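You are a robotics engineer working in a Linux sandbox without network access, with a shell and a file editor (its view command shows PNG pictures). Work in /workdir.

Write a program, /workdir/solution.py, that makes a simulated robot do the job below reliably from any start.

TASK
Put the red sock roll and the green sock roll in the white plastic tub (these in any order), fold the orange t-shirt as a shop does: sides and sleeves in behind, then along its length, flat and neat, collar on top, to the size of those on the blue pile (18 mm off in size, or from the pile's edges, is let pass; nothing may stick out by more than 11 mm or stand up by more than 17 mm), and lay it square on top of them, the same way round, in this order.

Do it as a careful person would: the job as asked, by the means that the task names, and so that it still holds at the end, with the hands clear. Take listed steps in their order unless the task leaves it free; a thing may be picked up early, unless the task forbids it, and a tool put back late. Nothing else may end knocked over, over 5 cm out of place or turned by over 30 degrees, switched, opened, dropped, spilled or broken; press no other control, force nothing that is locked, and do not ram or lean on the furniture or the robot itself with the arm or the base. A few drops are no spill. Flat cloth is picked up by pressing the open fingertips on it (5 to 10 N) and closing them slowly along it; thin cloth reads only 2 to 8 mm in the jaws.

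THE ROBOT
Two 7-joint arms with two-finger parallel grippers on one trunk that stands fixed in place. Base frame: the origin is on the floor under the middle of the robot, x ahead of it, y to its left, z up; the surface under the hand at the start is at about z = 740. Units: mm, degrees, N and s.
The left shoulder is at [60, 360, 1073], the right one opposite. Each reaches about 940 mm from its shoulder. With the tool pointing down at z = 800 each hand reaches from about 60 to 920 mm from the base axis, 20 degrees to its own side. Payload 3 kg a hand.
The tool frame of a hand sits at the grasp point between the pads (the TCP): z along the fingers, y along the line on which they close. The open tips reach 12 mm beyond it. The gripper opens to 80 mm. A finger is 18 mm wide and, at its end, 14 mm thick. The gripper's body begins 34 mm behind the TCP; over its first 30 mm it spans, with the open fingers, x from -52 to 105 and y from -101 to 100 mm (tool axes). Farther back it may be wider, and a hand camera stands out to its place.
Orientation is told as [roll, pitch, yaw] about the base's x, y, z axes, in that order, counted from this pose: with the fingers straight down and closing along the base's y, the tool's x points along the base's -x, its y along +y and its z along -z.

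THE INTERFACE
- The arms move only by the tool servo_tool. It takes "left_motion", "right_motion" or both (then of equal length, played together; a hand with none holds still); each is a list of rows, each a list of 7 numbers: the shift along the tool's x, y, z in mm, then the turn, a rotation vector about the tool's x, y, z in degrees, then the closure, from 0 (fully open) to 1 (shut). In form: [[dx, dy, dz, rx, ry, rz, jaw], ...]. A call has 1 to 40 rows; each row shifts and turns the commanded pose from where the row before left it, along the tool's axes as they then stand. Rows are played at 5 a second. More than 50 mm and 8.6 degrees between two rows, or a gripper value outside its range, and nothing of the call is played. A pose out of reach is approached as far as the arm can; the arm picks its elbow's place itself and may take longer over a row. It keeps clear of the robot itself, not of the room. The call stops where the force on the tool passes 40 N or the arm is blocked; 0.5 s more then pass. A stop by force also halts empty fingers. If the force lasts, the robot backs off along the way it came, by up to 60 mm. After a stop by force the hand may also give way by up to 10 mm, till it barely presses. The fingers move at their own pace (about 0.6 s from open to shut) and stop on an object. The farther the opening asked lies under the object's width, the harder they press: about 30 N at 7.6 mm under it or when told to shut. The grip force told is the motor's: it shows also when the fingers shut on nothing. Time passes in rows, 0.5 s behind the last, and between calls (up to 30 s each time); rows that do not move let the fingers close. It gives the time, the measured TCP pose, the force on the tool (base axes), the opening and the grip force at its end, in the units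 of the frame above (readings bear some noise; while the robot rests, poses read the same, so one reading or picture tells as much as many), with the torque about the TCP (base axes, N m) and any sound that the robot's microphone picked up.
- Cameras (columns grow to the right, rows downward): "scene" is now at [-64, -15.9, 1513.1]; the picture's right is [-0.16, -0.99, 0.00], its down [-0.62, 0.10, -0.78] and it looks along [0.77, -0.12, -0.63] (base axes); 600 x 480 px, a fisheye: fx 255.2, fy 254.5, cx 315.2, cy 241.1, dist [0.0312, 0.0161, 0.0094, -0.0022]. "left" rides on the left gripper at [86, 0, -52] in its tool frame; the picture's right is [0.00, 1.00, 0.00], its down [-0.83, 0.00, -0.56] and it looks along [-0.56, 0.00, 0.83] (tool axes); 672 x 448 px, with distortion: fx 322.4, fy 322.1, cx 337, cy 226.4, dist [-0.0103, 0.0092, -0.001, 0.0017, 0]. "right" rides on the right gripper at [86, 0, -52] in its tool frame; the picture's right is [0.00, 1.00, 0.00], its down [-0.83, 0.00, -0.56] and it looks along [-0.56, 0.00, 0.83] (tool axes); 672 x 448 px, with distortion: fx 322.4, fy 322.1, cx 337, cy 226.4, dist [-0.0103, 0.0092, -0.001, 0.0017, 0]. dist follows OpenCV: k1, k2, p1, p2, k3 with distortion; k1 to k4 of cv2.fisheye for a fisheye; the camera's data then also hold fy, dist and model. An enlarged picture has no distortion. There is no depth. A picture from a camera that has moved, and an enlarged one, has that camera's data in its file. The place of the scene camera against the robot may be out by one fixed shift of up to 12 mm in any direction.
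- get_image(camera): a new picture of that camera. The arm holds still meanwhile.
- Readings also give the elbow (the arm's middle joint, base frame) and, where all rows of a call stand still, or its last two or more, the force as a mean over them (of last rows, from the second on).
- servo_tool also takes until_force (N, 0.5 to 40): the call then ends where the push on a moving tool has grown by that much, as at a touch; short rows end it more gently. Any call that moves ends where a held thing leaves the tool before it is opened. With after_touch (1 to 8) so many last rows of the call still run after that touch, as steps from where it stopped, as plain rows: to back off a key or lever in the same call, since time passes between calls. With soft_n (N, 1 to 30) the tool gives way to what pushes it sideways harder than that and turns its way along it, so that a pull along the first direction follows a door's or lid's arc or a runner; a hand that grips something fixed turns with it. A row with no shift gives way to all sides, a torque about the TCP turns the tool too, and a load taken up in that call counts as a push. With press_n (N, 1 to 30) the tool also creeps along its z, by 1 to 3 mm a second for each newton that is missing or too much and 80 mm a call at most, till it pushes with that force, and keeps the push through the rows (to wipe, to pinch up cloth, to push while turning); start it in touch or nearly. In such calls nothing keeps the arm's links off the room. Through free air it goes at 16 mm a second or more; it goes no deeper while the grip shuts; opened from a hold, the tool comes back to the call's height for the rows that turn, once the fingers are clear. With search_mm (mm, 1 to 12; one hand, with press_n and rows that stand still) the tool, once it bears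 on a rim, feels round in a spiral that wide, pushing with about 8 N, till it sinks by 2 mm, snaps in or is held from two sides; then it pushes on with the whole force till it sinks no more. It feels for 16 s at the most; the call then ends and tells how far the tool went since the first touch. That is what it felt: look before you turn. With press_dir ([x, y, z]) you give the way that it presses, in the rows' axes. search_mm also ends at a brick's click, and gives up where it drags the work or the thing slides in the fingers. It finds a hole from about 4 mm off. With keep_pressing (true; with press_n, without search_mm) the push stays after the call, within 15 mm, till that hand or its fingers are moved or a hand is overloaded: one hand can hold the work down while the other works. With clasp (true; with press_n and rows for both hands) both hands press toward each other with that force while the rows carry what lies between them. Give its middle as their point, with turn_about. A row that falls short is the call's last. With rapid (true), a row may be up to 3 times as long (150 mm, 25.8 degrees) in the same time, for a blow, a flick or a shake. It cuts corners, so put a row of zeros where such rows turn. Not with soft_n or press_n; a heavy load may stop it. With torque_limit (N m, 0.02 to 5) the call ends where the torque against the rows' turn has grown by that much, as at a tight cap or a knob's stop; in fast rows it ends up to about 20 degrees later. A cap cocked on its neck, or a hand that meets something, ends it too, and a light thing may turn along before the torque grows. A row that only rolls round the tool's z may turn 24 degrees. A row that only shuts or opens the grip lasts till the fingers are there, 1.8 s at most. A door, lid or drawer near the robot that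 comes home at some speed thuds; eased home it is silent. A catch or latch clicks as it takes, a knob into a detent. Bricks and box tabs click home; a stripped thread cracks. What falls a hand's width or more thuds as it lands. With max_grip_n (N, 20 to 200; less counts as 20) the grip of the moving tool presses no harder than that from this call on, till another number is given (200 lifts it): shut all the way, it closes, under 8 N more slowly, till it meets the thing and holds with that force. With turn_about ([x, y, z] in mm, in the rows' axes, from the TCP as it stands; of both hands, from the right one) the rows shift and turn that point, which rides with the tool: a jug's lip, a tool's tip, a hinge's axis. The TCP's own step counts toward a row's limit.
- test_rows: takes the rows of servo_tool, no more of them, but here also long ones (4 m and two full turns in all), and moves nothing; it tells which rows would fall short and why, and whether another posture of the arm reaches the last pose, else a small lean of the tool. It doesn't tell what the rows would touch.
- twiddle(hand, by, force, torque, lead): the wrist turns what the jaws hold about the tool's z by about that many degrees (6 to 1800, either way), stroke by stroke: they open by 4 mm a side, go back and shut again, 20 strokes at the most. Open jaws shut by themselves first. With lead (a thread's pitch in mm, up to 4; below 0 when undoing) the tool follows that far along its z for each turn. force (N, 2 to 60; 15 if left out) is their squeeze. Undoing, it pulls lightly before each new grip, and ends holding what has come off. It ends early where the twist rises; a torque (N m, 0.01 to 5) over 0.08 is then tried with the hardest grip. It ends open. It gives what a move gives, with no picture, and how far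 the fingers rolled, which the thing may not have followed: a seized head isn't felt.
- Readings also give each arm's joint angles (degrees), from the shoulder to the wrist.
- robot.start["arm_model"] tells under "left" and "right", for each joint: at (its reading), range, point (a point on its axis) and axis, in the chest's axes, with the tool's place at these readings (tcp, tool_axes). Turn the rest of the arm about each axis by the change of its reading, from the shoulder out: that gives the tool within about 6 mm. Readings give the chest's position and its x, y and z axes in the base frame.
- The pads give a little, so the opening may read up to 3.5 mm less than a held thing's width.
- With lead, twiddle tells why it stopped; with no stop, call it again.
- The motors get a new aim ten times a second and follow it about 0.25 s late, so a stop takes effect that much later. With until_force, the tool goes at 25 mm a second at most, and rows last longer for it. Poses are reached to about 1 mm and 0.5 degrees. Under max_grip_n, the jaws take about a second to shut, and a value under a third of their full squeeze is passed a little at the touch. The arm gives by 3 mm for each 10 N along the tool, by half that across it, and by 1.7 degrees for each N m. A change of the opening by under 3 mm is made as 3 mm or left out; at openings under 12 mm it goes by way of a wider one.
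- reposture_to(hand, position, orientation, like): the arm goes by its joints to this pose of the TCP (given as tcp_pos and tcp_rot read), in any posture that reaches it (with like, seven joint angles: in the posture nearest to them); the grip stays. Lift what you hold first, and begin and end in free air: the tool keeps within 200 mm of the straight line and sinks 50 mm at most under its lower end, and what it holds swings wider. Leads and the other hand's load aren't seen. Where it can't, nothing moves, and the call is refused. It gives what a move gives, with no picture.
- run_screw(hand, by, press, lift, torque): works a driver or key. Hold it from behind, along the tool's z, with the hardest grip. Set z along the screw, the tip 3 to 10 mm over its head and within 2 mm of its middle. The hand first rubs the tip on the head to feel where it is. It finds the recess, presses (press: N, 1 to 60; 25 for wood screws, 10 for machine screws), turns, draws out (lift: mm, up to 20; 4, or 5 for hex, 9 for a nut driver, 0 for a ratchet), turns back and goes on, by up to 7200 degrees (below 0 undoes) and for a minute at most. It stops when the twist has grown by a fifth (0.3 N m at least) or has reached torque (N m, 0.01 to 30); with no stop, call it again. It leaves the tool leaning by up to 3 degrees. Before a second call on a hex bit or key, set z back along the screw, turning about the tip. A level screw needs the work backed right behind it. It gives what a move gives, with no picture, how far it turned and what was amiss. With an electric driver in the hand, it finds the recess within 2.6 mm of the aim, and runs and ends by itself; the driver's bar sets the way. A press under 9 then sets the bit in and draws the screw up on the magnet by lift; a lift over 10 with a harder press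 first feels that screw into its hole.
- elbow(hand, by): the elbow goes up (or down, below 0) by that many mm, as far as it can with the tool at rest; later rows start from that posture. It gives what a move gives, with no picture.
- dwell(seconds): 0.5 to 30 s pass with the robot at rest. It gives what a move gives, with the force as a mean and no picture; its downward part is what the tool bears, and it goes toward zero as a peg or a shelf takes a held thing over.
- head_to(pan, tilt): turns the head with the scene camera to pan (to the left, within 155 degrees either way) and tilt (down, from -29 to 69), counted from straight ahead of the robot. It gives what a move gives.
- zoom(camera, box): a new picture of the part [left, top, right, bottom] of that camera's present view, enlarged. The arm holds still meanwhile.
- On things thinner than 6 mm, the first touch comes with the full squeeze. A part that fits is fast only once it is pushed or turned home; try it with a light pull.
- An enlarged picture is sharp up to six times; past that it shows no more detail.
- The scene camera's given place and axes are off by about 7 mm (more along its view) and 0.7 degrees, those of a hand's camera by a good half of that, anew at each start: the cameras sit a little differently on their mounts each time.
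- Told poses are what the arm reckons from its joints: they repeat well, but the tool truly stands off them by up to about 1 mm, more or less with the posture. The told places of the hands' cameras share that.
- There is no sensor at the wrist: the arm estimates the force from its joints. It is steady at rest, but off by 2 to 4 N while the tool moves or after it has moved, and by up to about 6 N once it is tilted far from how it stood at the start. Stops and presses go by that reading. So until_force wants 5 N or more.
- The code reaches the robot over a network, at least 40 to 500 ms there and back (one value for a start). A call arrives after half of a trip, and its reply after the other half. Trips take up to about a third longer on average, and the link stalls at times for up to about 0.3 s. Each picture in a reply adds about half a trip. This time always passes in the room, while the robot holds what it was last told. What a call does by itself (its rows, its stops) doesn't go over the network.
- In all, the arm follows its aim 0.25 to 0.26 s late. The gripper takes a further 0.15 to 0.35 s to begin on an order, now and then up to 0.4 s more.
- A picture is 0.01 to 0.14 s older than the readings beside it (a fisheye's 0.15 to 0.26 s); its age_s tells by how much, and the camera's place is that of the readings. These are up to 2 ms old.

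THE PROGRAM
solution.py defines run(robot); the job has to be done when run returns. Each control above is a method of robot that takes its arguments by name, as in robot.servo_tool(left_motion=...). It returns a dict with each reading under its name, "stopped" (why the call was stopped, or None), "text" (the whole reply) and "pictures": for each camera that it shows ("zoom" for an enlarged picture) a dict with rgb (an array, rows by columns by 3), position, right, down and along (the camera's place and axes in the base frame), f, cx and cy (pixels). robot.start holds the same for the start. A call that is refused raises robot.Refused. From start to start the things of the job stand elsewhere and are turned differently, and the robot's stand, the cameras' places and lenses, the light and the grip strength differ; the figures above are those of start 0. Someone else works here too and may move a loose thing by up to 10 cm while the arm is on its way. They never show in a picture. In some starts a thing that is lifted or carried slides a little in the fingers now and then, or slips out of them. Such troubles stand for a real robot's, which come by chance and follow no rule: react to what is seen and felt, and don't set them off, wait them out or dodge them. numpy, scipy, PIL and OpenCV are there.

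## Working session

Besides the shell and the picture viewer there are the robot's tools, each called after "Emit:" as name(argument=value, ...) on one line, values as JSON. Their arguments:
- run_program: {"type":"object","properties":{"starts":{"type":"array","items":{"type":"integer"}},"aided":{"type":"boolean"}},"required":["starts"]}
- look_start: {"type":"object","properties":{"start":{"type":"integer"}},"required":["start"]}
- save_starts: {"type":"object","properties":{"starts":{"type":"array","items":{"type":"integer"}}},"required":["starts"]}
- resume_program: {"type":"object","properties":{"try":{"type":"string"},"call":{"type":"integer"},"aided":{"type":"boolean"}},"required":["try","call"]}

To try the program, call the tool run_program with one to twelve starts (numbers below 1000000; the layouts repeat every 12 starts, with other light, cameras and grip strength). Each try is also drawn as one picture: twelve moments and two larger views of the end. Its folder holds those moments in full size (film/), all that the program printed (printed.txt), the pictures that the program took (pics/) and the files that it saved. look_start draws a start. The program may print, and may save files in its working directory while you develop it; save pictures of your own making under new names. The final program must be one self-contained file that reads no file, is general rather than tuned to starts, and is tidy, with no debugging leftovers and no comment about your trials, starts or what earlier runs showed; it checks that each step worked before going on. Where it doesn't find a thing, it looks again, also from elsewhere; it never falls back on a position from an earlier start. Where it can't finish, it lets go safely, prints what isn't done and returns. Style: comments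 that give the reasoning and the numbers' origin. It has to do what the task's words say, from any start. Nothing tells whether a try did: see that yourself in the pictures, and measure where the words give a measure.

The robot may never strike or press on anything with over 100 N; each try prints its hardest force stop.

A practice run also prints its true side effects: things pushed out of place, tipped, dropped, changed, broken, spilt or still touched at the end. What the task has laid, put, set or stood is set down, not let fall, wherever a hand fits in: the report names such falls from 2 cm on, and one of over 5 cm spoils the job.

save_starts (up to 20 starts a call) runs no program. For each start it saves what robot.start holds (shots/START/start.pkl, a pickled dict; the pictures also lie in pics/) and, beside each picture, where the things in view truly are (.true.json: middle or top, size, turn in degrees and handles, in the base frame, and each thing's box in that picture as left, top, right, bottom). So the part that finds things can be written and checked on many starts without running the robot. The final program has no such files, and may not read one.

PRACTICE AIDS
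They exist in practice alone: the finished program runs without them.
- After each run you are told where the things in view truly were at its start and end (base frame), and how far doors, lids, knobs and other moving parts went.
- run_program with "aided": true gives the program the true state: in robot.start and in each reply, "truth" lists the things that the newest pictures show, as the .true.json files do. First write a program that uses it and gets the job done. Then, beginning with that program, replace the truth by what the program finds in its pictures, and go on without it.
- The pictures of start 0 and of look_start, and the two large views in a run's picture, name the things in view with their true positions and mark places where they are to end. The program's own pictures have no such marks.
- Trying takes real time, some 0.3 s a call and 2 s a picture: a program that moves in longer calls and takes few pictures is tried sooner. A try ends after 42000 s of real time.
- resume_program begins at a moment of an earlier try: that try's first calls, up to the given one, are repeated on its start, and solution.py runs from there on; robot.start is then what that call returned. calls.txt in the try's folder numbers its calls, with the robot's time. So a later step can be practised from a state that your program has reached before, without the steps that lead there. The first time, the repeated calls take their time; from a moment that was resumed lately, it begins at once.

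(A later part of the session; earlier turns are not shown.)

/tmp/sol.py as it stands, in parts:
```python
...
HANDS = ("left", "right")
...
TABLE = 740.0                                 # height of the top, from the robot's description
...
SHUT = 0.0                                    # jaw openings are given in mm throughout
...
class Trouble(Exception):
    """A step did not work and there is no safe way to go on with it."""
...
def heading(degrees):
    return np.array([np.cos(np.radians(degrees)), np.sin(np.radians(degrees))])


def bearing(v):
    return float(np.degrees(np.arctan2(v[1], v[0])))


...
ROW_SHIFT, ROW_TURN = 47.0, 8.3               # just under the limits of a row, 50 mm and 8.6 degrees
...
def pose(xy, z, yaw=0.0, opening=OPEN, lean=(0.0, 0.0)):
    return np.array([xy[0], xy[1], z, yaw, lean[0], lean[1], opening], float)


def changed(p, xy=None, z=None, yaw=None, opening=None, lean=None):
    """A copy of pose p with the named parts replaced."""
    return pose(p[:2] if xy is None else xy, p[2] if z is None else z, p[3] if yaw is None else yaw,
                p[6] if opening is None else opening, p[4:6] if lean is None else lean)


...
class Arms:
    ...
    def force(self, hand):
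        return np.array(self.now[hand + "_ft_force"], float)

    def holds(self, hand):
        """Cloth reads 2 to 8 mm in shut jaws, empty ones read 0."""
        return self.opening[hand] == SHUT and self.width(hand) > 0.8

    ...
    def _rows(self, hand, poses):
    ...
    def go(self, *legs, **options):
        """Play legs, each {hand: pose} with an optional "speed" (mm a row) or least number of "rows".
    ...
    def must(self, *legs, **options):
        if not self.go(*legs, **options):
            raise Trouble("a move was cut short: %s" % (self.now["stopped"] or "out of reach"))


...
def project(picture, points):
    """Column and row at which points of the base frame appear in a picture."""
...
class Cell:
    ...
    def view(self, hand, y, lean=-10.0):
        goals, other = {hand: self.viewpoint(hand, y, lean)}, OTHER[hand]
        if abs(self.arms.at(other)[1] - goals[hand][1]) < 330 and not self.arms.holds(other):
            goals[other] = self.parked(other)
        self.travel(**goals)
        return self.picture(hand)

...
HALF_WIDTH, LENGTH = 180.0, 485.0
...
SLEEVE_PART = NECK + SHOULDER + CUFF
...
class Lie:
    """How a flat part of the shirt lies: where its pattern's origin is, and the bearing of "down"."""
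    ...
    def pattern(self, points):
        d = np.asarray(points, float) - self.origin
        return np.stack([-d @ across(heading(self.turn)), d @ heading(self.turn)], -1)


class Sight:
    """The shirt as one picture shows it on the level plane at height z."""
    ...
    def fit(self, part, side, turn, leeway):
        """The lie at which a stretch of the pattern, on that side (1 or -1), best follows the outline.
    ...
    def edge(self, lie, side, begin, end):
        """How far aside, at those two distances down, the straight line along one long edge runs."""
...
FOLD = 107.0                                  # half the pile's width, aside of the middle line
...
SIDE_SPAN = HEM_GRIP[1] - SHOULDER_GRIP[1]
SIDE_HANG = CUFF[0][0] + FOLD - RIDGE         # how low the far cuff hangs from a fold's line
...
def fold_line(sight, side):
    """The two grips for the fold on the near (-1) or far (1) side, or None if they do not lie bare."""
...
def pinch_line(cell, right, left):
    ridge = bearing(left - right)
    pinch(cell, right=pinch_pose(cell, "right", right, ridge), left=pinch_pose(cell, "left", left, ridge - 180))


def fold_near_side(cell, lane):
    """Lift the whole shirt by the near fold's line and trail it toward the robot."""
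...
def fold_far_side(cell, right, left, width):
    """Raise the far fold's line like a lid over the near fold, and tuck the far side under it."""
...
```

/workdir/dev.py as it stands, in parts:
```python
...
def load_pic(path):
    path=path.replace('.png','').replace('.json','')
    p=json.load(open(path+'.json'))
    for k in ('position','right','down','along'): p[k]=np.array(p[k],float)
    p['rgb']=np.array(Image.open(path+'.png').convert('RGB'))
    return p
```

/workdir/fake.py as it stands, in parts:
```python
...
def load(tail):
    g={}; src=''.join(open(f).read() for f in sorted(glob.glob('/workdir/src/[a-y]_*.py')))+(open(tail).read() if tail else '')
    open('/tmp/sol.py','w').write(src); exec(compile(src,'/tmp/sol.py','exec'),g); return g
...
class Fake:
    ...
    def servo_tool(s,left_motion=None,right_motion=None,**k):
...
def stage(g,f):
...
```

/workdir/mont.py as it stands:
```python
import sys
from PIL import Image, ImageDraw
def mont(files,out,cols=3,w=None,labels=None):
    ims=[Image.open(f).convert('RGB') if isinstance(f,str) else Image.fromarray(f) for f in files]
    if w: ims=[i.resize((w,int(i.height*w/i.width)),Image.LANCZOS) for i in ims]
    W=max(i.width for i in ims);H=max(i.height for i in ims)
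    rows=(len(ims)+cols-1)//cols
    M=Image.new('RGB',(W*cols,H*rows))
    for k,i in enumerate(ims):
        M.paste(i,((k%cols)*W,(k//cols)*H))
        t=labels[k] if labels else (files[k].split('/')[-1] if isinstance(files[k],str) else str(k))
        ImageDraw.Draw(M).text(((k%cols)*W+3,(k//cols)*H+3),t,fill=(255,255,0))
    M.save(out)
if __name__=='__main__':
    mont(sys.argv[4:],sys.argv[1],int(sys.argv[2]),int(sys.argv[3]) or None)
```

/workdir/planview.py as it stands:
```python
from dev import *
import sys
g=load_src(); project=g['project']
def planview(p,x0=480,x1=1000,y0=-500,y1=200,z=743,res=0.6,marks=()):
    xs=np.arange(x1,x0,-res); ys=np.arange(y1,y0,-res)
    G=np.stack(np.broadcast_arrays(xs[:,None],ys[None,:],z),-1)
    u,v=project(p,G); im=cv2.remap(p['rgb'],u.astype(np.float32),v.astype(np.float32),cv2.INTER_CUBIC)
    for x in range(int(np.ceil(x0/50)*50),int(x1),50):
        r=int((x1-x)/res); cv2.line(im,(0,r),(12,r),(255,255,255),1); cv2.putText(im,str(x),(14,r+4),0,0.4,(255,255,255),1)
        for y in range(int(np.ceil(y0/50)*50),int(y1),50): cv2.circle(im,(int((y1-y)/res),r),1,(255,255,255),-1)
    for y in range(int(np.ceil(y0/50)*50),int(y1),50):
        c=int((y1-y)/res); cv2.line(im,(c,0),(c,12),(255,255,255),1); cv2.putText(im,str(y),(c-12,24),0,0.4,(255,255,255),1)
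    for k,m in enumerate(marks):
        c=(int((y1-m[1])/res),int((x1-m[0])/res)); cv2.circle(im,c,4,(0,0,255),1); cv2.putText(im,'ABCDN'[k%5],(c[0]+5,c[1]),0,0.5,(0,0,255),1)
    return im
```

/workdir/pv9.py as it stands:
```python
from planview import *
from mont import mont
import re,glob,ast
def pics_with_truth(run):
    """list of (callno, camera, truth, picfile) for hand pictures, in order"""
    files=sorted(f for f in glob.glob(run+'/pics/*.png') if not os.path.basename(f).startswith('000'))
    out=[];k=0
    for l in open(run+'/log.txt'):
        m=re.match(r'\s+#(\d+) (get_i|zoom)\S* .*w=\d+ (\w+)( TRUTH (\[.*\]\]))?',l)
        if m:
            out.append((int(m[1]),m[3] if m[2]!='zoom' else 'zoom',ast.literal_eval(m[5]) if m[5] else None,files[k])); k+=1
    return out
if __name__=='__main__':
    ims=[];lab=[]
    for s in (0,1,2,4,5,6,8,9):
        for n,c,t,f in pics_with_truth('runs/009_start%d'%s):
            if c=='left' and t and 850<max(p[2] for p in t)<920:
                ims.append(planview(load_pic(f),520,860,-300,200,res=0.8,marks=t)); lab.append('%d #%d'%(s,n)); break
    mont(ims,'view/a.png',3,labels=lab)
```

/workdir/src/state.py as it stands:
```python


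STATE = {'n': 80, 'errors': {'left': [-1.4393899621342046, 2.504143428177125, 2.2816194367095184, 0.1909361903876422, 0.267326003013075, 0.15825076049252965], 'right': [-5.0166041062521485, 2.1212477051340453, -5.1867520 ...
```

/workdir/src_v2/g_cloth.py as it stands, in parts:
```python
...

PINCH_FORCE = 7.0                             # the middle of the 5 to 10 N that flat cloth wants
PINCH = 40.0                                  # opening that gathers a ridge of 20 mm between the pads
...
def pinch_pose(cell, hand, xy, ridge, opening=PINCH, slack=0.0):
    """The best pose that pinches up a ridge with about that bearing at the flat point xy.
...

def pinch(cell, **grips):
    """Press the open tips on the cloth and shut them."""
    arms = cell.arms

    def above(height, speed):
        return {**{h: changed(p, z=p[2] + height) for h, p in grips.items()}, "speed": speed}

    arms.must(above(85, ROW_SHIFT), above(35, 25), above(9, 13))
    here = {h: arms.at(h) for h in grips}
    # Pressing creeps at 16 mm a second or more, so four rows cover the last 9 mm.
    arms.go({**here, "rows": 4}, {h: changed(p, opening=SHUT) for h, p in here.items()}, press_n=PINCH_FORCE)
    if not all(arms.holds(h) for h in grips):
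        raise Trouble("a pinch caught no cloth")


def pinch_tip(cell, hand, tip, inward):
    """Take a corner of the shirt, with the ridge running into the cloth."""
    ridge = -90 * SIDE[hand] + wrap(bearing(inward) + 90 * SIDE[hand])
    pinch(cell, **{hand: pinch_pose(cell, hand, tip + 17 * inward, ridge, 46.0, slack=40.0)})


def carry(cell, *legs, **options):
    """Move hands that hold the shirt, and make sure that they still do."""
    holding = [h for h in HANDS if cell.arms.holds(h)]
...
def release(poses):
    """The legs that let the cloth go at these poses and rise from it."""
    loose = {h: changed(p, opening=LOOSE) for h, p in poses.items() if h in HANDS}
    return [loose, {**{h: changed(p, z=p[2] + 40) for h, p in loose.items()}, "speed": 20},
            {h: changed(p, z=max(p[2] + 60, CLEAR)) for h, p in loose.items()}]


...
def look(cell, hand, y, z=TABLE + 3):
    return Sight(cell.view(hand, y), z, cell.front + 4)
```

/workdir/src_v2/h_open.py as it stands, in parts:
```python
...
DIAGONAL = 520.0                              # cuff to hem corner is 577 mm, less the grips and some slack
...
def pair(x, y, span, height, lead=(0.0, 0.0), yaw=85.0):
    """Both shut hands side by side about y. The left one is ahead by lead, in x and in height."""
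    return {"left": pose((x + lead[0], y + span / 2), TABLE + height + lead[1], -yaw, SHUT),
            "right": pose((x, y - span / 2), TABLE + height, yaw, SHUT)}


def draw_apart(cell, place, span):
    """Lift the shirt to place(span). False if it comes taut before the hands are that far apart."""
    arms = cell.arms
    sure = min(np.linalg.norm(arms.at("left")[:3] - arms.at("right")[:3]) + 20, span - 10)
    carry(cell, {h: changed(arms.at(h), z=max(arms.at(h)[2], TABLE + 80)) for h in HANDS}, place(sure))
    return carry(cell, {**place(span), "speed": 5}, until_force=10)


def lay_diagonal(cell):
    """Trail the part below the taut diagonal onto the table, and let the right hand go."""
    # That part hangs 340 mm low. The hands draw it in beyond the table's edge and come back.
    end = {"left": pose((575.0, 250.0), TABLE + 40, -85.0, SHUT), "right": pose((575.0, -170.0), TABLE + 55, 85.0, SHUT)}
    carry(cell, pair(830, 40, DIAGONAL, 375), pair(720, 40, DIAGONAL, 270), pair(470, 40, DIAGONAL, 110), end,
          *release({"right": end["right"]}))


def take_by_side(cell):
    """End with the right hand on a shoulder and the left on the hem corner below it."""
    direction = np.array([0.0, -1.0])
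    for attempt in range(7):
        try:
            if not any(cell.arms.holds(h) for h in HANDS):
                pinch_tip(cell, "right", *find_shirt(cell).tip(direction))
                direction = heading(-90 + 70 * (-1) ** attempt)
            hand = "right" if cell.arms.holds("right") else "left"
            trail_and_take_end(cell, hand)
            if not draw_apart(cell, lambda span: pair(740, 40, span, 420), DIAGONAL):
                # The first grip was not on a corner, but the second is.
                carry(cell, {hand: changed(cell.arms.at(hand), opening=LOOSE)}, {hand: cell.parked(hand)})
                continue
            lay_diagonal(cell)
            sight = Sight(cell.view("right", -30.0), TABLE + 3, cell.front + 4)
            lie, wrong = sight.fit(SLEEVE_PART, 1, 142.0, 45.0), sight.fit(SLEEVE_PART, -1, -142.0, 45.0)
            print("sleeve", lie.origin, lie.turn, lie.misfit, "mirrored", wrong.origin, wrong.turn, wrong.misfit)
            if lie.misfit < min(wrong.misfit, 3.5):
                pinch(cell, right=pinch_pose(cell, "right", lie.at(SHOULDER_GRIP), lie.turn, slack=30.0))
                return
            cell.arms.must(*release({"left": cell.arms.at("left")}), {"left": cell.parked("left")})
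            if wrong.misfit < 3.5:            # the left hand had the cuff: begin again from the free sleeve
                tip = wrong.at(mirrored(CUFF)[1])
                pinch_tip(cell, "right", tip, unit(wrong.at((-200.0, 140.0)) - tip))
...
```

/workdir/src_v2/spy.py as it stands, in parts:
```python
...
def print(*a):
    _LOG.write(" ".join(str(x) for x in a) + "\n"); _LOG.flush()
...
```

```bash
cd /workdir; python3 - <<'E'
import re
s=open('src/g_cloth.py').read()
a=s.index('def pinch(cell'); b=s.index('def pinch_tip')
s=s[:a]+'''def pinch(cell, **grips):
    """Press the open tips on the cloth and shut them. A hand that caught nothing tries again, wider and slower."""
    arms = cell.arms

    def above(height, speed, **change):
        return {**{h: changed(p, z=p[2] + height, **change) for h, p in grips.items()}, "speed": speed}

    arms.must(above(85, ROW_SHIFT), above(35, 25), above(8, 14))
    for closing_rows, next_opening in ((1, 40.0), (3, 58.0), (1, 58.0), (3, None)):
        here = {h: arms.at(h) for h in grips}
        # Pressing creeps at 16 mm a second or more. Seven rows cover the last 8 mm and build up the force.
        if not arms.go({**here, "rows": 7}, {**{h: changed(p, opening=SHUT) for h, p in here.items()}, "rows": closing_rows},
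                       press_n=PINCH_FORCE):
            arms.go({h: changed(arms.at(h), opening=SHUT) for h in grips})
        grips = {h: p for h, p in grips.items() if not arms.holds(h)}
        if not grips:
            return
        if next_opening:
            arms.must(above(8, 14, opening=SHUT), above(8, 14, opening=next_opening))
    raise Trouble("a pinch caught no cloth")


'''+s[b:]
s=s.replace("PINCH_FORCE = 7.0                             # the middle of the 5 to 10 N that flat cloth wants","PINCH_FORCE = 8.0                             # flat cloth wants 5 to 10 N")
open('src/g_cloth.py','w').write(s)

s=open('src/h_open.py').read()
a=s.index('def lay_diagonal'); b=s.index('def take_by_side')
s=s[:a]+'''def lay_diagonal(cell):
    """Trail the part below the taut diagonal onto the table, away from its edge, and let the right hand go."""
    # That part hangs 340 mm low. Its end is drawn over the table's front edge, which smooths it.
    end = {"left": pose((850.0, 290.0), TABLE + 70, -85.0, SHUT), "right": pose((820.0, -160.0), TABLE + 55, 85.0, SHUT)}
    carry(cell, pair(cell.front - 40, 60, DIAGONAL, 400), pair(cell.front - 40, 60, DIAGONAL, 290), pair(660, 60, DIAGONAL, 190),
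          pair(810, 70, DIAGONAL - 20, 100), end, *release({"right": end["right"]}))


'''+s[b:]
s=s.replace('''            lie, wrong = sight.fit(SLEEVE_PART, 1, 142.0, 45.0), sight.fit(SLEEVE_PART, -1, -142.0, 45.0)''','''            lie, wrong = sight.fit(SLEEVE_PART, -1, 38.0, 45.0), sight.fit(SLEEVE_PART, 1, -38.0, 45.0)''')
open('src/h_open.py','w').write(s)
E
cat > src/x7.py <<'E'


def shake(cell):
    arms = cell.arms; here = {h: arms.at(h) for h in HANDS}
    rows = {}
    for h in HANDS:
        path = [changed(here[h], xy=here[h][:2] + (dx, 0), z=here[h][2] + dz) for dx, dz in ((70, 20), (70, 20), (-50, -10), (-50, -10), (70, 20), (70, 20), (-50, -10), (-50, -10), (0, 0), (0, 0))]
        rows[h + "_motion"] = arms._rows(h, path)
    arms.now = cell.robot.servo_tool(rapid=True, **rows)

def run(robot):
    cell = restore(robot, STATE); arms = cell.arms; lane = cell.lane
    try:
        lay_diagonal(cell)
        sight = Sight(cell.view("right", -30.0), TABLE + 3, cell.front + 4)
        lie, wrong = sight.fit(SLEEVE_PART, -1, 38.0, 45.0), sight.fit(SLEEVE_PART, 1, -38.0, 45.0)
        print("sleeve", lie.origin, lie.turn, lie.misfit, "mirrored", wrong.origin, wrong.turn, wrong.misfit)
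        if lie.misfit > 4: raise Trouble("sleeve")
        pinch(cell, right=pinch_pose(cell, "right", lie.at((-FOLD, 44.0)), lie.turn, slack=30.0))
        lead = 55.0
        def at(x, height, slope):
            return pair(x, lane, SIDE_SPAN - 4, height, lead * heading(slope))
        draw_apart(cell, lambda span: pair(620, lane, span, SIDE_HANG + 60, (0.0, lead)), SIDE_SPAN - 4)
        peek(cell); shake(cell); peek(cell)
        end = at(cell.front + 290, 35, 50)
        carry(cell, at(cell.front - 70, SIDE_HANG + 30, 90), at(cell.front - 70, 230, 90), at(cell.front + 70, 140, 55),
              {**at(cell.front + 250, 80, 45), "speed": 40}, {**end, "speed": 25})
        peek(cell)
        carry(cell, *release(end))
        sight = look(cell, "left", lane - 20); found = fold_line(sight, -1)
        if not found: raise Trouble("near side")
        pinch_line(cell, *found[2]); fold_near_side(cell, lane)
        sight = look(cell, "left", lane - 20); found = fold_line(sight, 1)
        if not found: raise Trouble("far side")
        top, hem, grips = found
        lie = Lie(top.origin, bearing(hem.at((0, LENGTH)) - top.origin)); e = sight.edge(lie, -1, 60, LENGTH - 20); print("fold 1", lie.origin, lie.turn, e)
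        fold_far_side(cell, lie.at((e[0] + 212, lie.pattern(grips[0])[1])), lie.at((e[1] + 212, lie.pattern(grips[1])[1])), 212)
        sight = look(cell, "left", lane - 20, TABLE + 6)
        e0, e1 = sight.edge(lie, -1, 60, LENGTH - 20), sight.edge(lie, 1, 60, LENGTH - 20)
        P = lie.pattern(sight.points); mid = (e0 + e1).mean() / 2; P = P[np.abs(P[:, 0] - mid) < 70]; ends = np.percentile(P[:, 1], [0.1, 99.5])
        print("strip", e0, e1, e1 - e0, ends)
        peek(cell)
    except Trouble as t:
        print("TROUBLE", t)
        peek(cell)
E
./build.sh src/state.py src/x7.py; cat > t_fake7.py <<'E'
import fake,numpy as np
np.set_printoptions(precision=1,suppress=True,linewidth=200)
g=fake.load('src/x7.py'); f=fake.Fake(g,4); exec(open('src/state.py').read(),g); S=g['STATE']
half=g['NECK']+g['SHOULDER']+g['CUFF']+[(187,200),(180,260),(180,g['LENGTH'])]; full=np.array(half+g['mirrored'](half),float)
f.box['basket']=g['Box'](*S['boxes']['basket']); f.zoom=lambda **k:0
def restore(robot,s):
    c=g['Cell'](robot); c.boxes={k:g['Box'](*b) for k,b in s['boxes'].items()}; c.front=s['front']; c.lane=s['lane']
    c.arms.go(g['pair'](740,40,520,420)); return c
g['restore']=restore; g['peek']=lambda c:0; g['shake']=lambda c:0
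fake.stage(g,f); ld=g['lay_diagonal']
def l2(c): ld(c); f.shirt=g['Lie']((680,-110),40).at(full)
g['lay_diagonal']=l2
da=g['draw_apart']
def d2(*a): da(*a); f.shirt=g['Lie']((750,132-257),91).at(np.clip(full,(-999,0),(130,999)))
g['draw_apart']=d2
g['run'](f)
E
python3 t_fake7.py
```

```text
>> lay_diagonal t=3
sleeve [ 678.5 -109.5] 39.77424276109363 0.4311880881969745 mirrored [609.1 219.4] -15.933739758732887 4.440760771815594
fits -1 [ 750.2 -126. ] 90.97514503696003 0.4128026396036148 [ 748.6 -124.3] 90.87045785252153 0.4042453368504842 (array([642.4, -83.8]), array([634.5, 345. ])) 428.8770404857028
>> fold_near_side t=41
fits 1 [ 667.5 -125.4] 89.98248629561422 0.4364200681447983 [ 669.8 -123.5] 90.07854234024461 0.3056657314300537 (array([774.6, -81.4]), array([776.2, 347.7])) 429.05887233611674
fold 1 [ 667.5 -125.4] 89.80908498318428 [-105.8 -107.1]
>> fold_far_side t=53
strip [-105.8 -107.1] [102.9 101.4] [208.7 208.5] [  6.  482.5]
```

Emit:
resume_program(try="009_start4", call=80, aided=true)

```text
start 4: the program ran to its end; ended at 246 s after 28 calls; force stops 0; side effects: none; picture: runs/010_start4/film.png
truly, at the start (base frame, mm): red sock roll middle [613.0, -292.0, 762.0], turned -109.0 degrees; tub top [947.0, -403.0, 744.0], turned -96.0 degrees; green sock roll middle [747.0, -297.0, 762.0], turned -94.0 degrees; orange t-shirt middle [723.0, 261.0, 769.0], its own corners (two of the hem, then the upper outer ends) [[707.0, 177.0, 746.0], [755.0, 253.0, 758.0], [621.0, 259.0, 745.0], [792.0, 232.0, 745.0]], the middle of its top edge [650.0, 342.0, 747.0], 19% lying open; folded blue t-shirt middle [678.0, -482.0, 771.0], turned -95.0 degrees; folded blue t-shirt middle [684.0, -488.0, 750.0], turned -98.0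 degrees; grey laundry basket middle [721.0, 269.0, 770.0], turned -101.0 degrees
truly, at the end (base frame, mm): red sock roll middle [939.0, -367.0, 766.0], turned -6.0 degrees; tub top [947.0, -404.0, 744.0], turned -96.0 degrees; green sock roll middle [931.0, -438.0, 766.0], turned -5.0 degrees; orange t-shirt middle [670.0, 109.0, 749.0], its own corners (two of the hem, then the upper outer ends) [[726.0, 354.0, 749.0], [636.0, 358.0, 741.0], [717.0, -27.0, 743.0], [663.0, 4.0, 753.0]], the middle of its top edge [671.0, -107.0, 751.0], 50% lying open; folded blue t-shirt middle [678.0, -482.0, 771.0], turned -95.0 degrees; folded blue t-shirt middle [684.0, -488.0, 750.0], turned -98.0 degrees
```

```bash
cd /workdir; cut -c1-230 runs/010_start4/log.txt; ls runs/010_start4/pics | grep png | tr '\n' ' '; tail -3 runs/010_start4/calls.txt
```

```text
  #81 servo t=164.6(+6.2) w=278 24r  L[851 290 822][  1   0 -85] w4.8 F[ 0  0 -1] R[ 820 -159  866][ 0  0 85] w48.0 F[ 0  1 -1] 
  #82 servo t=167.5(+2.9) w=372 11r  R[ 672  -30 1116][ 0 10  0] w79.6 F[ 0  1 -2] 
  #83 get_i t=167.5(+0.0) w=383 right TRUTH [[851, 307, 820], [728, 159, 756], [835, -197, 744], [535, 196, 747], [611, -71, 742]] top 834 open 0.58
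sleeve [600.1 -82. ] 36.24958623304301 1.5070474663606057 mirrored [551.5 243.5] -19.040825366860894 4.608534442941443
  #84 servo t=170.9(+3.4) w=510 11r  R[571  30 759][ 0  0 36] w40.4 F[-1  1  0] 
  #85 servo t=178.1(+7.2) w=764 8r press_n R[572  29 754][ 0  0 36] w4.4 F[-1  1  8] 
  #86 servo t=181.3(+3.2) w=821 12r  L[ 618  335 1225][  0   0 -85] w4.8 F[-1  0  0] R[ 618  -72 1169][ 0  0 85] w4.0 F[ 0  1 -1] 
  #87 servo t=182.7(+1.4) w=841 2r until_force L[ 620  343 1227][  0   0 -85] w4.8 F[ 0 -1  0] R[ 620  -79 1172][ 0  0 85] w4.0 F[ 1  3 -2] 
  #88 zoom t=182.7(+0.0) w=846 scene TRUTH [[620, 360, 1225], [636, 367, 964], [653, 8, 810], [604, 33, 1047], [622, -106, 1072]] top 1237 open 0.14
  #89 servo t=187.1(+4.4) w=910 10r rapid L[ 620  344 1227][  0   0 -85] w4.8 F[ 1  0 -1] R[ 621  -79 1172][ 0  0 85] w4.0 F[1 1 0] 
  #90 zoom t=187.1(+0.0) w=915 scene TRUTH [[620, 361, 1225], [591, 366, 967], [654, 11, 810], [612, 32, 1044], [624, -106, 1072]] top 1237 open 0.13
  #91 servo t=192.5(+5.4) w=1052 21r  L[856 343 830][  1   0 -85] w4.8 F[ 0 -1  0] R[817 -81 786][-6 -3 85] w4.0 F[0 2 0] 
  #92 zoom t=192.5(+0.0) w=1061 scene TRUTH [[856, 360, 827], [652, 386, 747], [503, 29, 707], [726, 39, 745], [742, -103, 745]] top 840 open 0.68
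  #93 servo t=194.8(+2.3) w=1115 4r  L[856 344 889][  1   0 -85] w48.4 F[0 1 0] R[820 -79 867][-5 -2 85] w48.0 F[ 1  1 -1] 
  #94 servo t=198.9(+4.1) w=1129 13r  L[ 673  112 1114][ 0 10  0] w80.0 F[-1 -1  0] R[ 501 -540 1043][0 0 0] w80.0 F[ 0  0 -1] 
  #95 get_i t=198.9(+0.0) w=1131 left TRUTH [[830, 350, 749], [652, 386, 747], [503, 28, 708], [726, 39, 746], [742, -102, 742]] top 780 open 0.73
fits -1 [ 740.5 -116.3] 84.64463947098221 1.1576335243880749 [ 715.6 -127.5] 76.68873815190112 0.716519771478115 (array([638.1, -62.5]), array([719.9, 355.5])) 425.896701147073
  #96 servo t=204.2(+5.3) w=1175 17r  L[719 355 760][   0    0 -101] w40.0 F[ 1  2 -2] R[640 -63 759][ 0  0 79] w40.0 F[0 0 0] 
  #97 servo t=207.3(+3.1) w=1266 8r press_n L[720 355 755][   0    0 -101] w3.2 F[-2  1  8] R[641 -63 755][ 0  0 79] w3.6 F[0 2 8] 
  #98 servo t=211.3(+4.0) w=1376 13r  L[ 905  345 1119][ 26   0 -90] w3.2 F[2 0 0] R[ 905  -83 1117][-38 -11  94] w3.6 F[-1  1 -1] 
  #99 servo t=216.9(+5.6) w=1475 22r  L[579 346 867][  0   0 -90] w48.4 F[-1  2 -3] R[580 -80 867][ 0  0 90] w47.6 F[0 1 0] 
  #100 servo t=220.5(+3.6) w=1490 11r  L[ 672  112 1116][ 0 10  0] w80.0 F[ 0  0 -2] R[ 501 -539 1042][0 0 0] w77.6 F[-1  1  0] 
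  #101 get_i t=220.5(+0.0) w=1492 left TRUTH [[742, 355, 751], [634, 359, 742], [714, -28, 743], [920, 9, 747], [667, -104, 742]] top 767 open 0.71
fits 1 [ 665.2 -118.7] 90.48490016874051 1.4054379399865866 [ 659.2 -121.4] 94.17097056664511 2.2815325810359073 (array([771.8, -73.8]), array([731.6, 356.2])) 431.79742707065975
fold 1 [ 665.2 -118.7] 94.90528698866667 [-92.1 -51.9]
  #102 servo t=225.8(+5.3) w=1541 17r  L[784 359 766][ 12   0 -91] w40.0 F[1 1 1] R[783 -76 759][ 0  0 89] w40.0 F[1 0 0] 
  #103 servo t=232.9(+7.1) w=1706 8r press_n L[787 358 759][ 12   0 -91] w2.0 F[0 2 8] R[783 -75 755][ 0  0 90] w4.0 F[0 1 8] 
  #104 servo t=236.0(+3.1) w=1758 8r  L[613 359 917][ 12   0 -91] w2.0 F[ 1  1 -2] R[609 -75 917][ 0  0 89] w4.0 F[ 0  0 -1] 
  #105 servo t=241.0(+5.0) w=1831 15r  L[765 359 866][ 12   0 -91] w48.0 F[ 1  1 -2] R[760 -74 867][ 0  0 89] w48.4 F[0 1 0] 
  #106 servo t=244.9(+3.9) w=1843 12r  L[ 672  113 1115][ 0 10  0] w80.0 F[1 0 0] R[ 501 -540 1044][0 0 0] w80.0 F[ 0  1 -1] 
  #107 get_i t=244.9(+0.0) w=1845 left TRUTH [[726, 354, 749], [636, 358, 741], [717, -27, 743], [663, 4, 753], [671, -107, 751]] top 780 open 0.50
strip [-89.7 -46. ] [101.1 140.8] [190.8 186.8] [  3.2 480.5]
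  #108 zoom t=244.9(+0.0) w=1848 scene TRUTH [[726, 354, 749], [636, 358, 741], [717, -27, 743], [663, 4, 753], [671, -107, 751]] top 780 open 0.50
106_right.png 112_zoom.png 114_zoom.png 117_zoom.png 120_left.png 128_left.png 135_left.png 136_zoom.png 106 244.9 s servo_tool
107 245.1 s get_image
108 245.5 s zoom
```

```bash
cd /workdir; cat > show.py <<'E'
from pv9 import *
import sys
def show(run,first=0,last=999,cols=2,out='view/a.png',res=0.9,box=(470,960,-230,430)):
    ims=[];lab=[]
    for n,c,t,f in pics_with_truth('runs/'+run):
        if not first<=n<=last: continue
        if c in('zoom','scene'):
            im=Image.open(f).convert('RGB'); h=int((box[1]-box[0])/res); ims.append(np.array(im.resize((int(im.width*h/im.height),h))))
        else: ims.append(planview(load_pic(f),*box,res=res,marks=t or ()))
        lab.append('%s #%d %s'%(run,n,c))
    return ims,lab
if __name__=='__main__':
    ims,lab=show(sys.argv[1],*map(int,sys.argv[2:4])); mont(ims,'view/a.png',3 if len(ims)>4 else 2,labels=lab)
E
python3 show.py 010_start4
```

```text
(no output)
```

View /workdir/view/a.png

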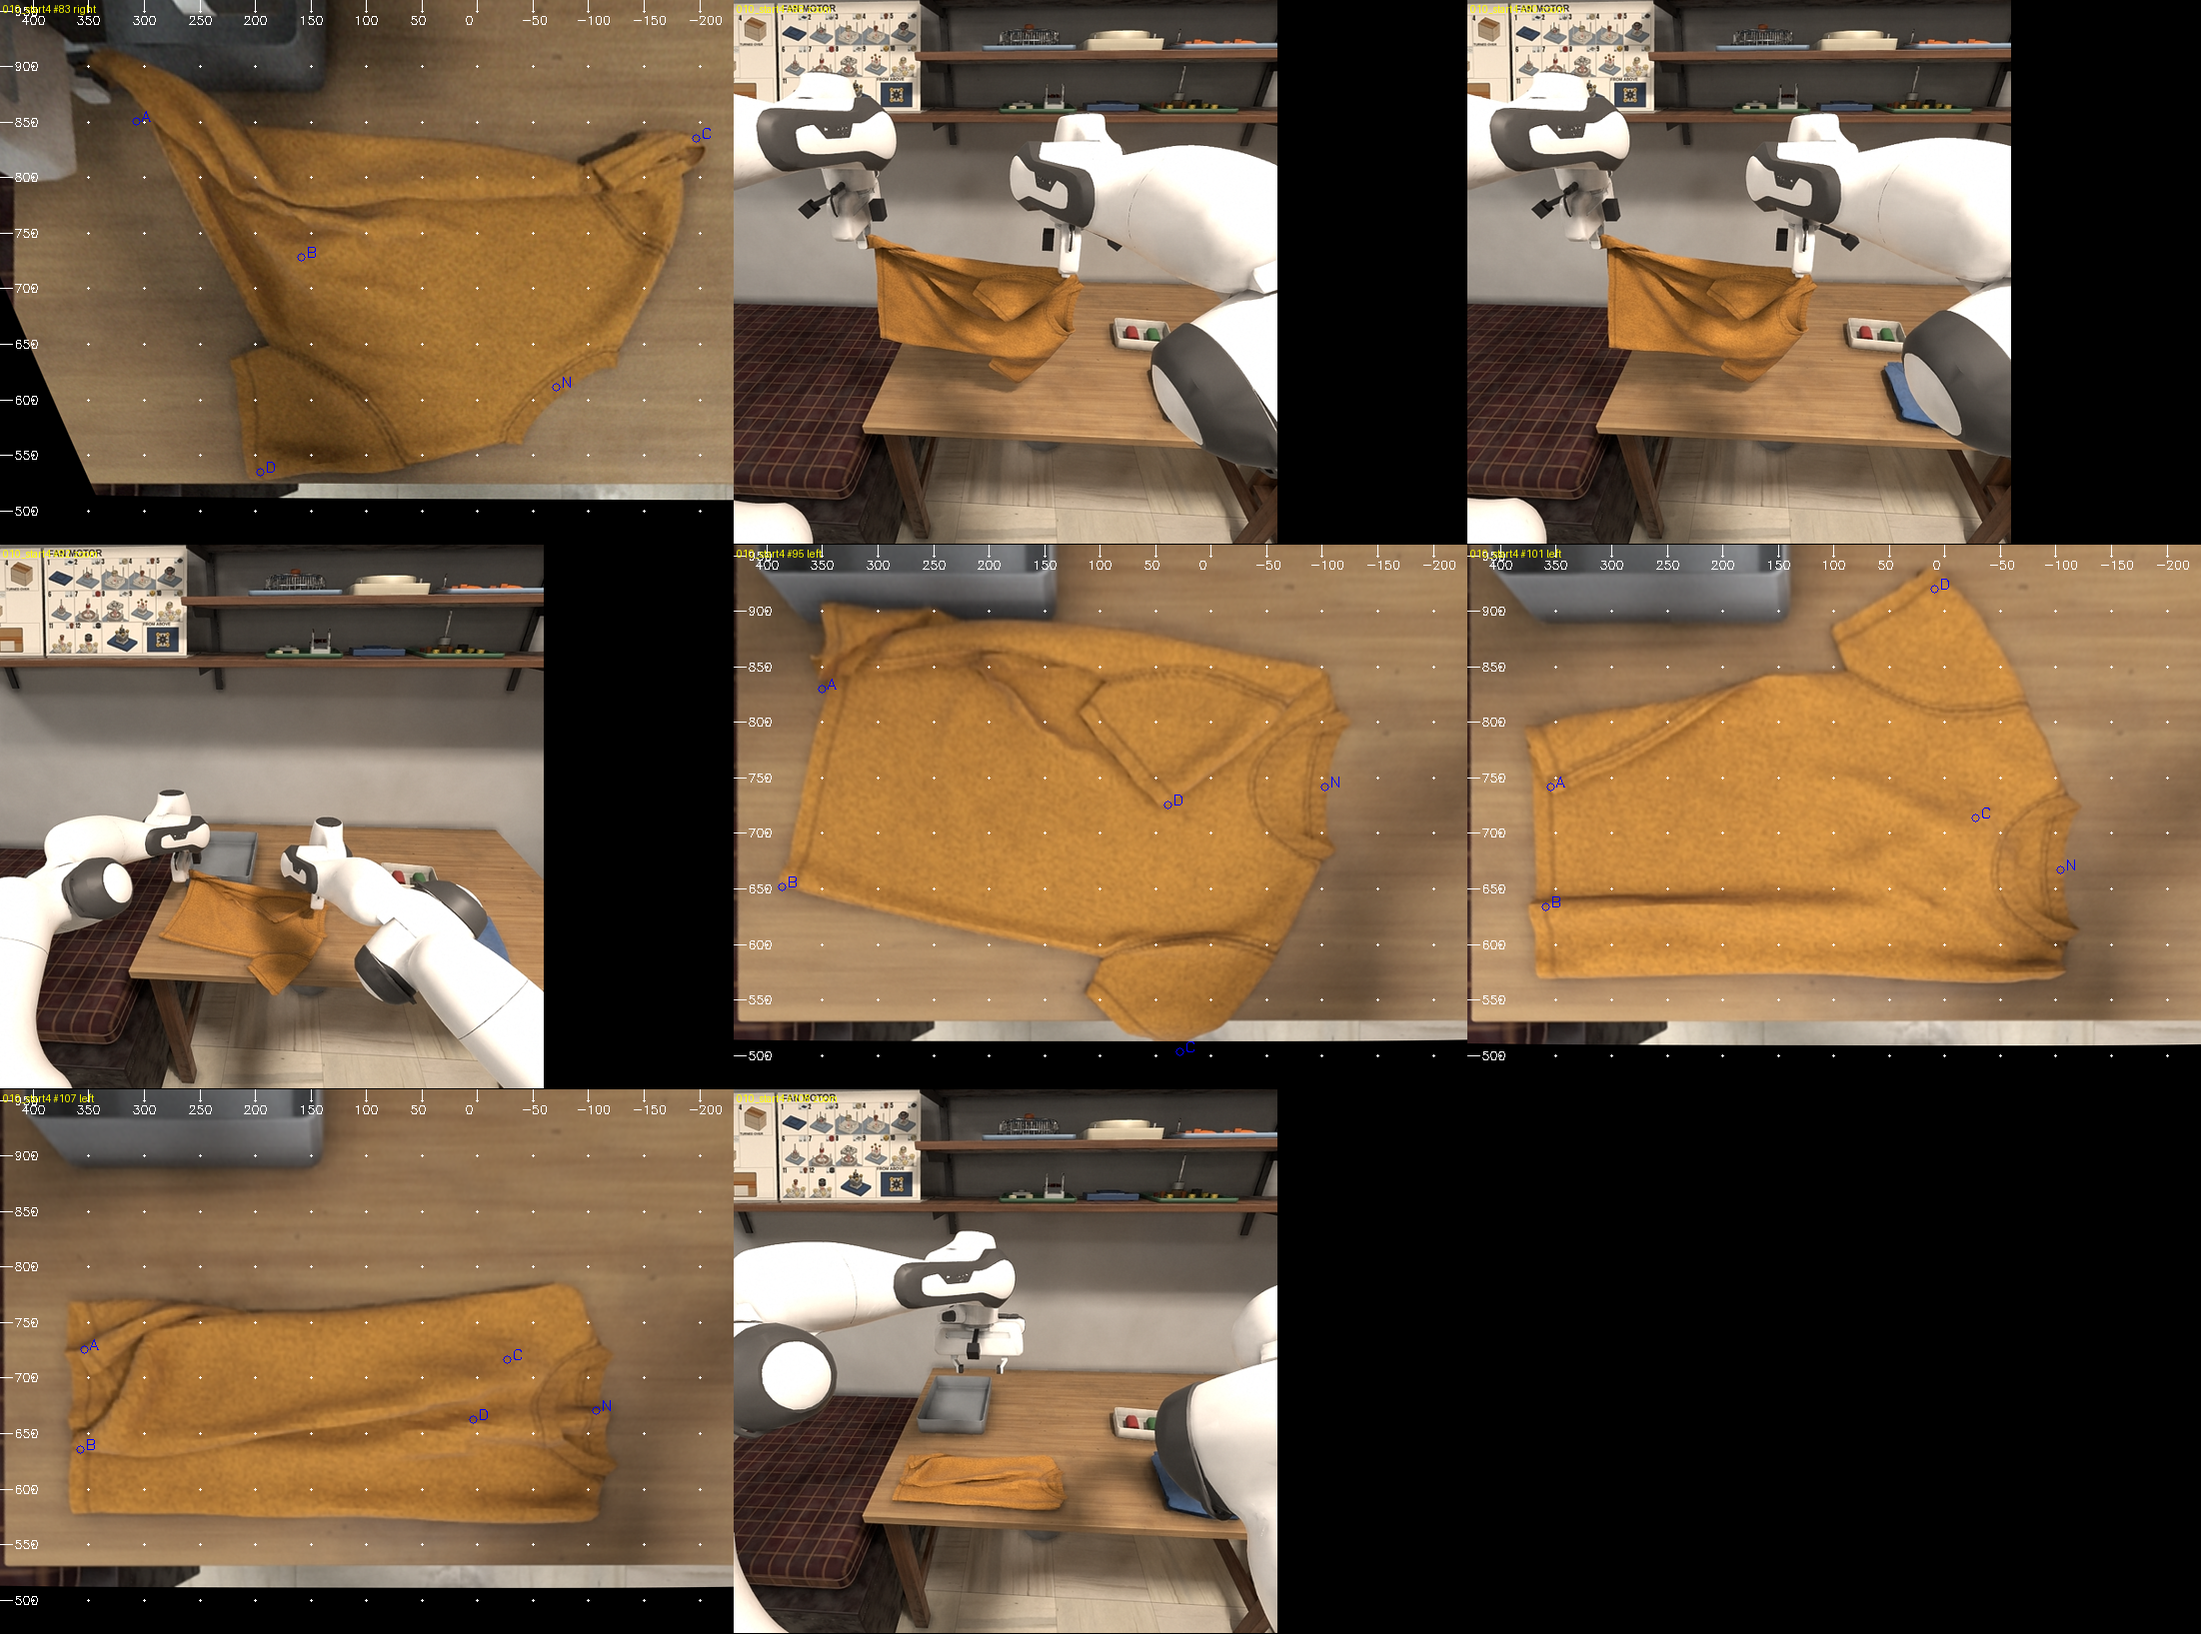

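```bash
cd /workdir
python3 - <<'E'
from PIL import Image
a=Image.open('runs/010_start4/pics/136_zoom.png'); print(a.size)
b=Image.open('runs/010_start4/film.png'); print(b.size)
W,H=b.size
c=b.crop((0,int(H*0.58),W,H))
a=a.crop((int(a.width*.27),int(a.height*.62),int(a.width*.66),int(a.height*.82))); a=a.resize((a.width*3,a.height*3),Image.LANCZOS)
M=Image.new('RGB',(max(a.width,c.width),a.height+c.height)); M.paste(c,(0,0)); M.paste(a,(0,c.height)); M.save('view/a.png')
E
python3 - <<'E'
import json
for t in json.load(open('/workdir/shots/4/pics/000_scene.true.json')) if __import__('os').path.exists('/workdir/shots/4/pics/000_scene.true.json') else []: print(t)
E
ls shots/4 shots/4/pics
```

```text
(600, 600)
(1280, 1000)
time_s
things
shots/4:
pics
start.pkl

shots/4/pics:
000_left.json
000_left.png
000_left.true.json
000_right.json
000_right.png
000_right.true.json
000_scene.json
000_scene.png
000_scene.true.json
```

View /workdir/view/a.png

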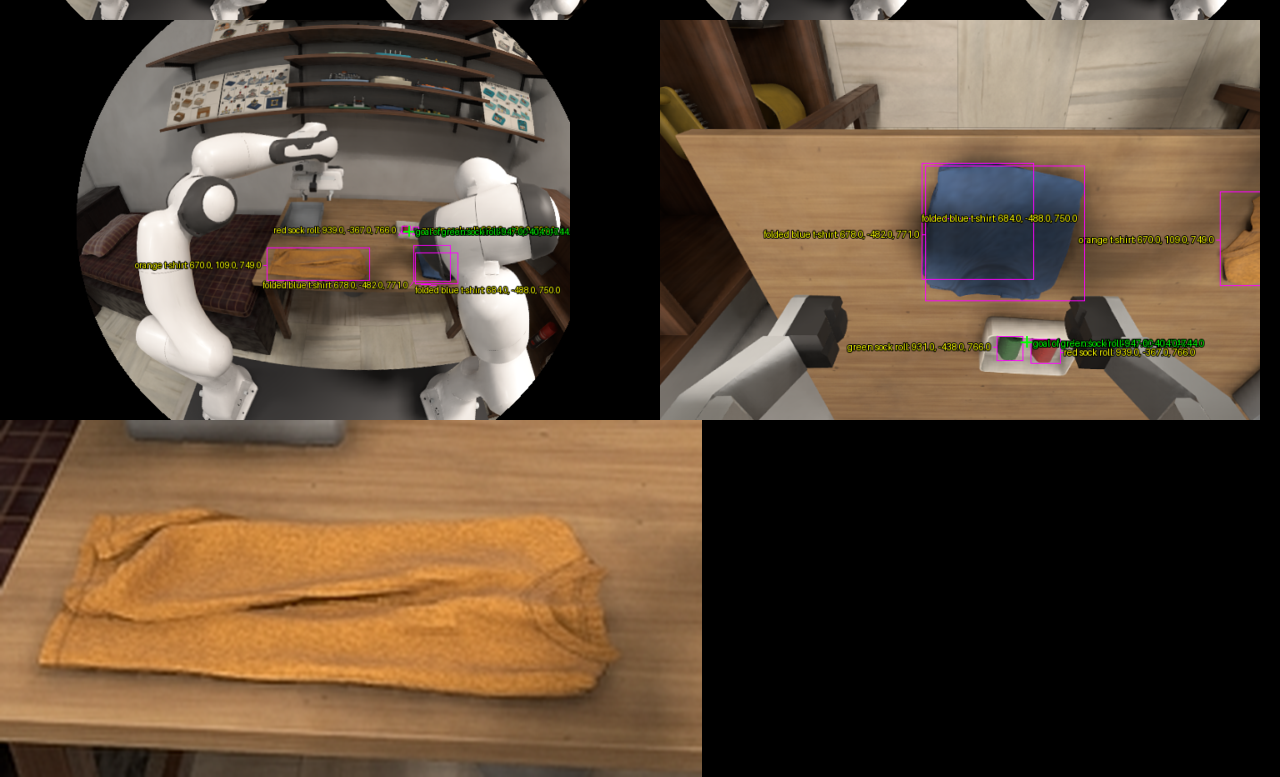

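```bash
cd /workdir; cat > t_face.py <<'E'
from pv9 import *
G=g
def collar(p,lie,res=0.4):
    a,d=np.meshgrid(np.arange(-110,110,res),np.arange(-15,115,res))
    P=lie.at(np.stack([a,d],-1)); u,v=project(p,np.dstack([P,np.full(a.shape,743.)]))
    im=cv2.remap(p['rgb'],u.astype(np.float32),v.astype(np.float32),cv2.INTER_CUBIC)
    gr=im[...,0].astype(float); m=np.median(gr); im=np.clip((gr/m-0.6)*400,0,255).astype(np.uint8); im=np.dstack([im]*3)
    for A in range(-100,101,20):
        for D in range(0,101,20): cv2.circle(im,(int((A+110)/res),int((D+15)/res)),1,(255,0,0),-1)
    return im
CASES=[('runs/010_start4/pics/106_right',-1,38),('runs/009_start5/pics/144_right',1,140),('runs/010_start4/pics/120_left',-1,90),('runs/010_start4/pics/128_left',1,90),('runs/007_start2/pics/089_left',1,150)]
if __name__=='__main__':
  ims=[]
  for f,side,turn in CASES:
    p=load_pic(f); s=g['Sight'](p,743,534); lie=s.fit(g['TOP_PART'],side,turn,30); print(lie.origin,lie.turn,lie.misfit, g['shows_front'](s,lie) if 'shows_front' in g else '')
    ims.append(collar(p,lie))
  mont(ims,'view/a.png',3)
E
python3 t_face.py
```

```text
[595.74688833 -85.53170013] 36.692817923272976 2.0636814157944174 
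[ 676.42644751 -121.45642506] 137.3076085607463 0.8748651295900345 
[ 742.15030692 -117.85499313] 84.67964183379767 1.2384334526956082 
[ 667.48682924 -120.29652536] 90.38434896404846 1.3805567963980139 
[ 735.14610163 -350.49511999] 135.17113514032422 1.0794006034731864 
```

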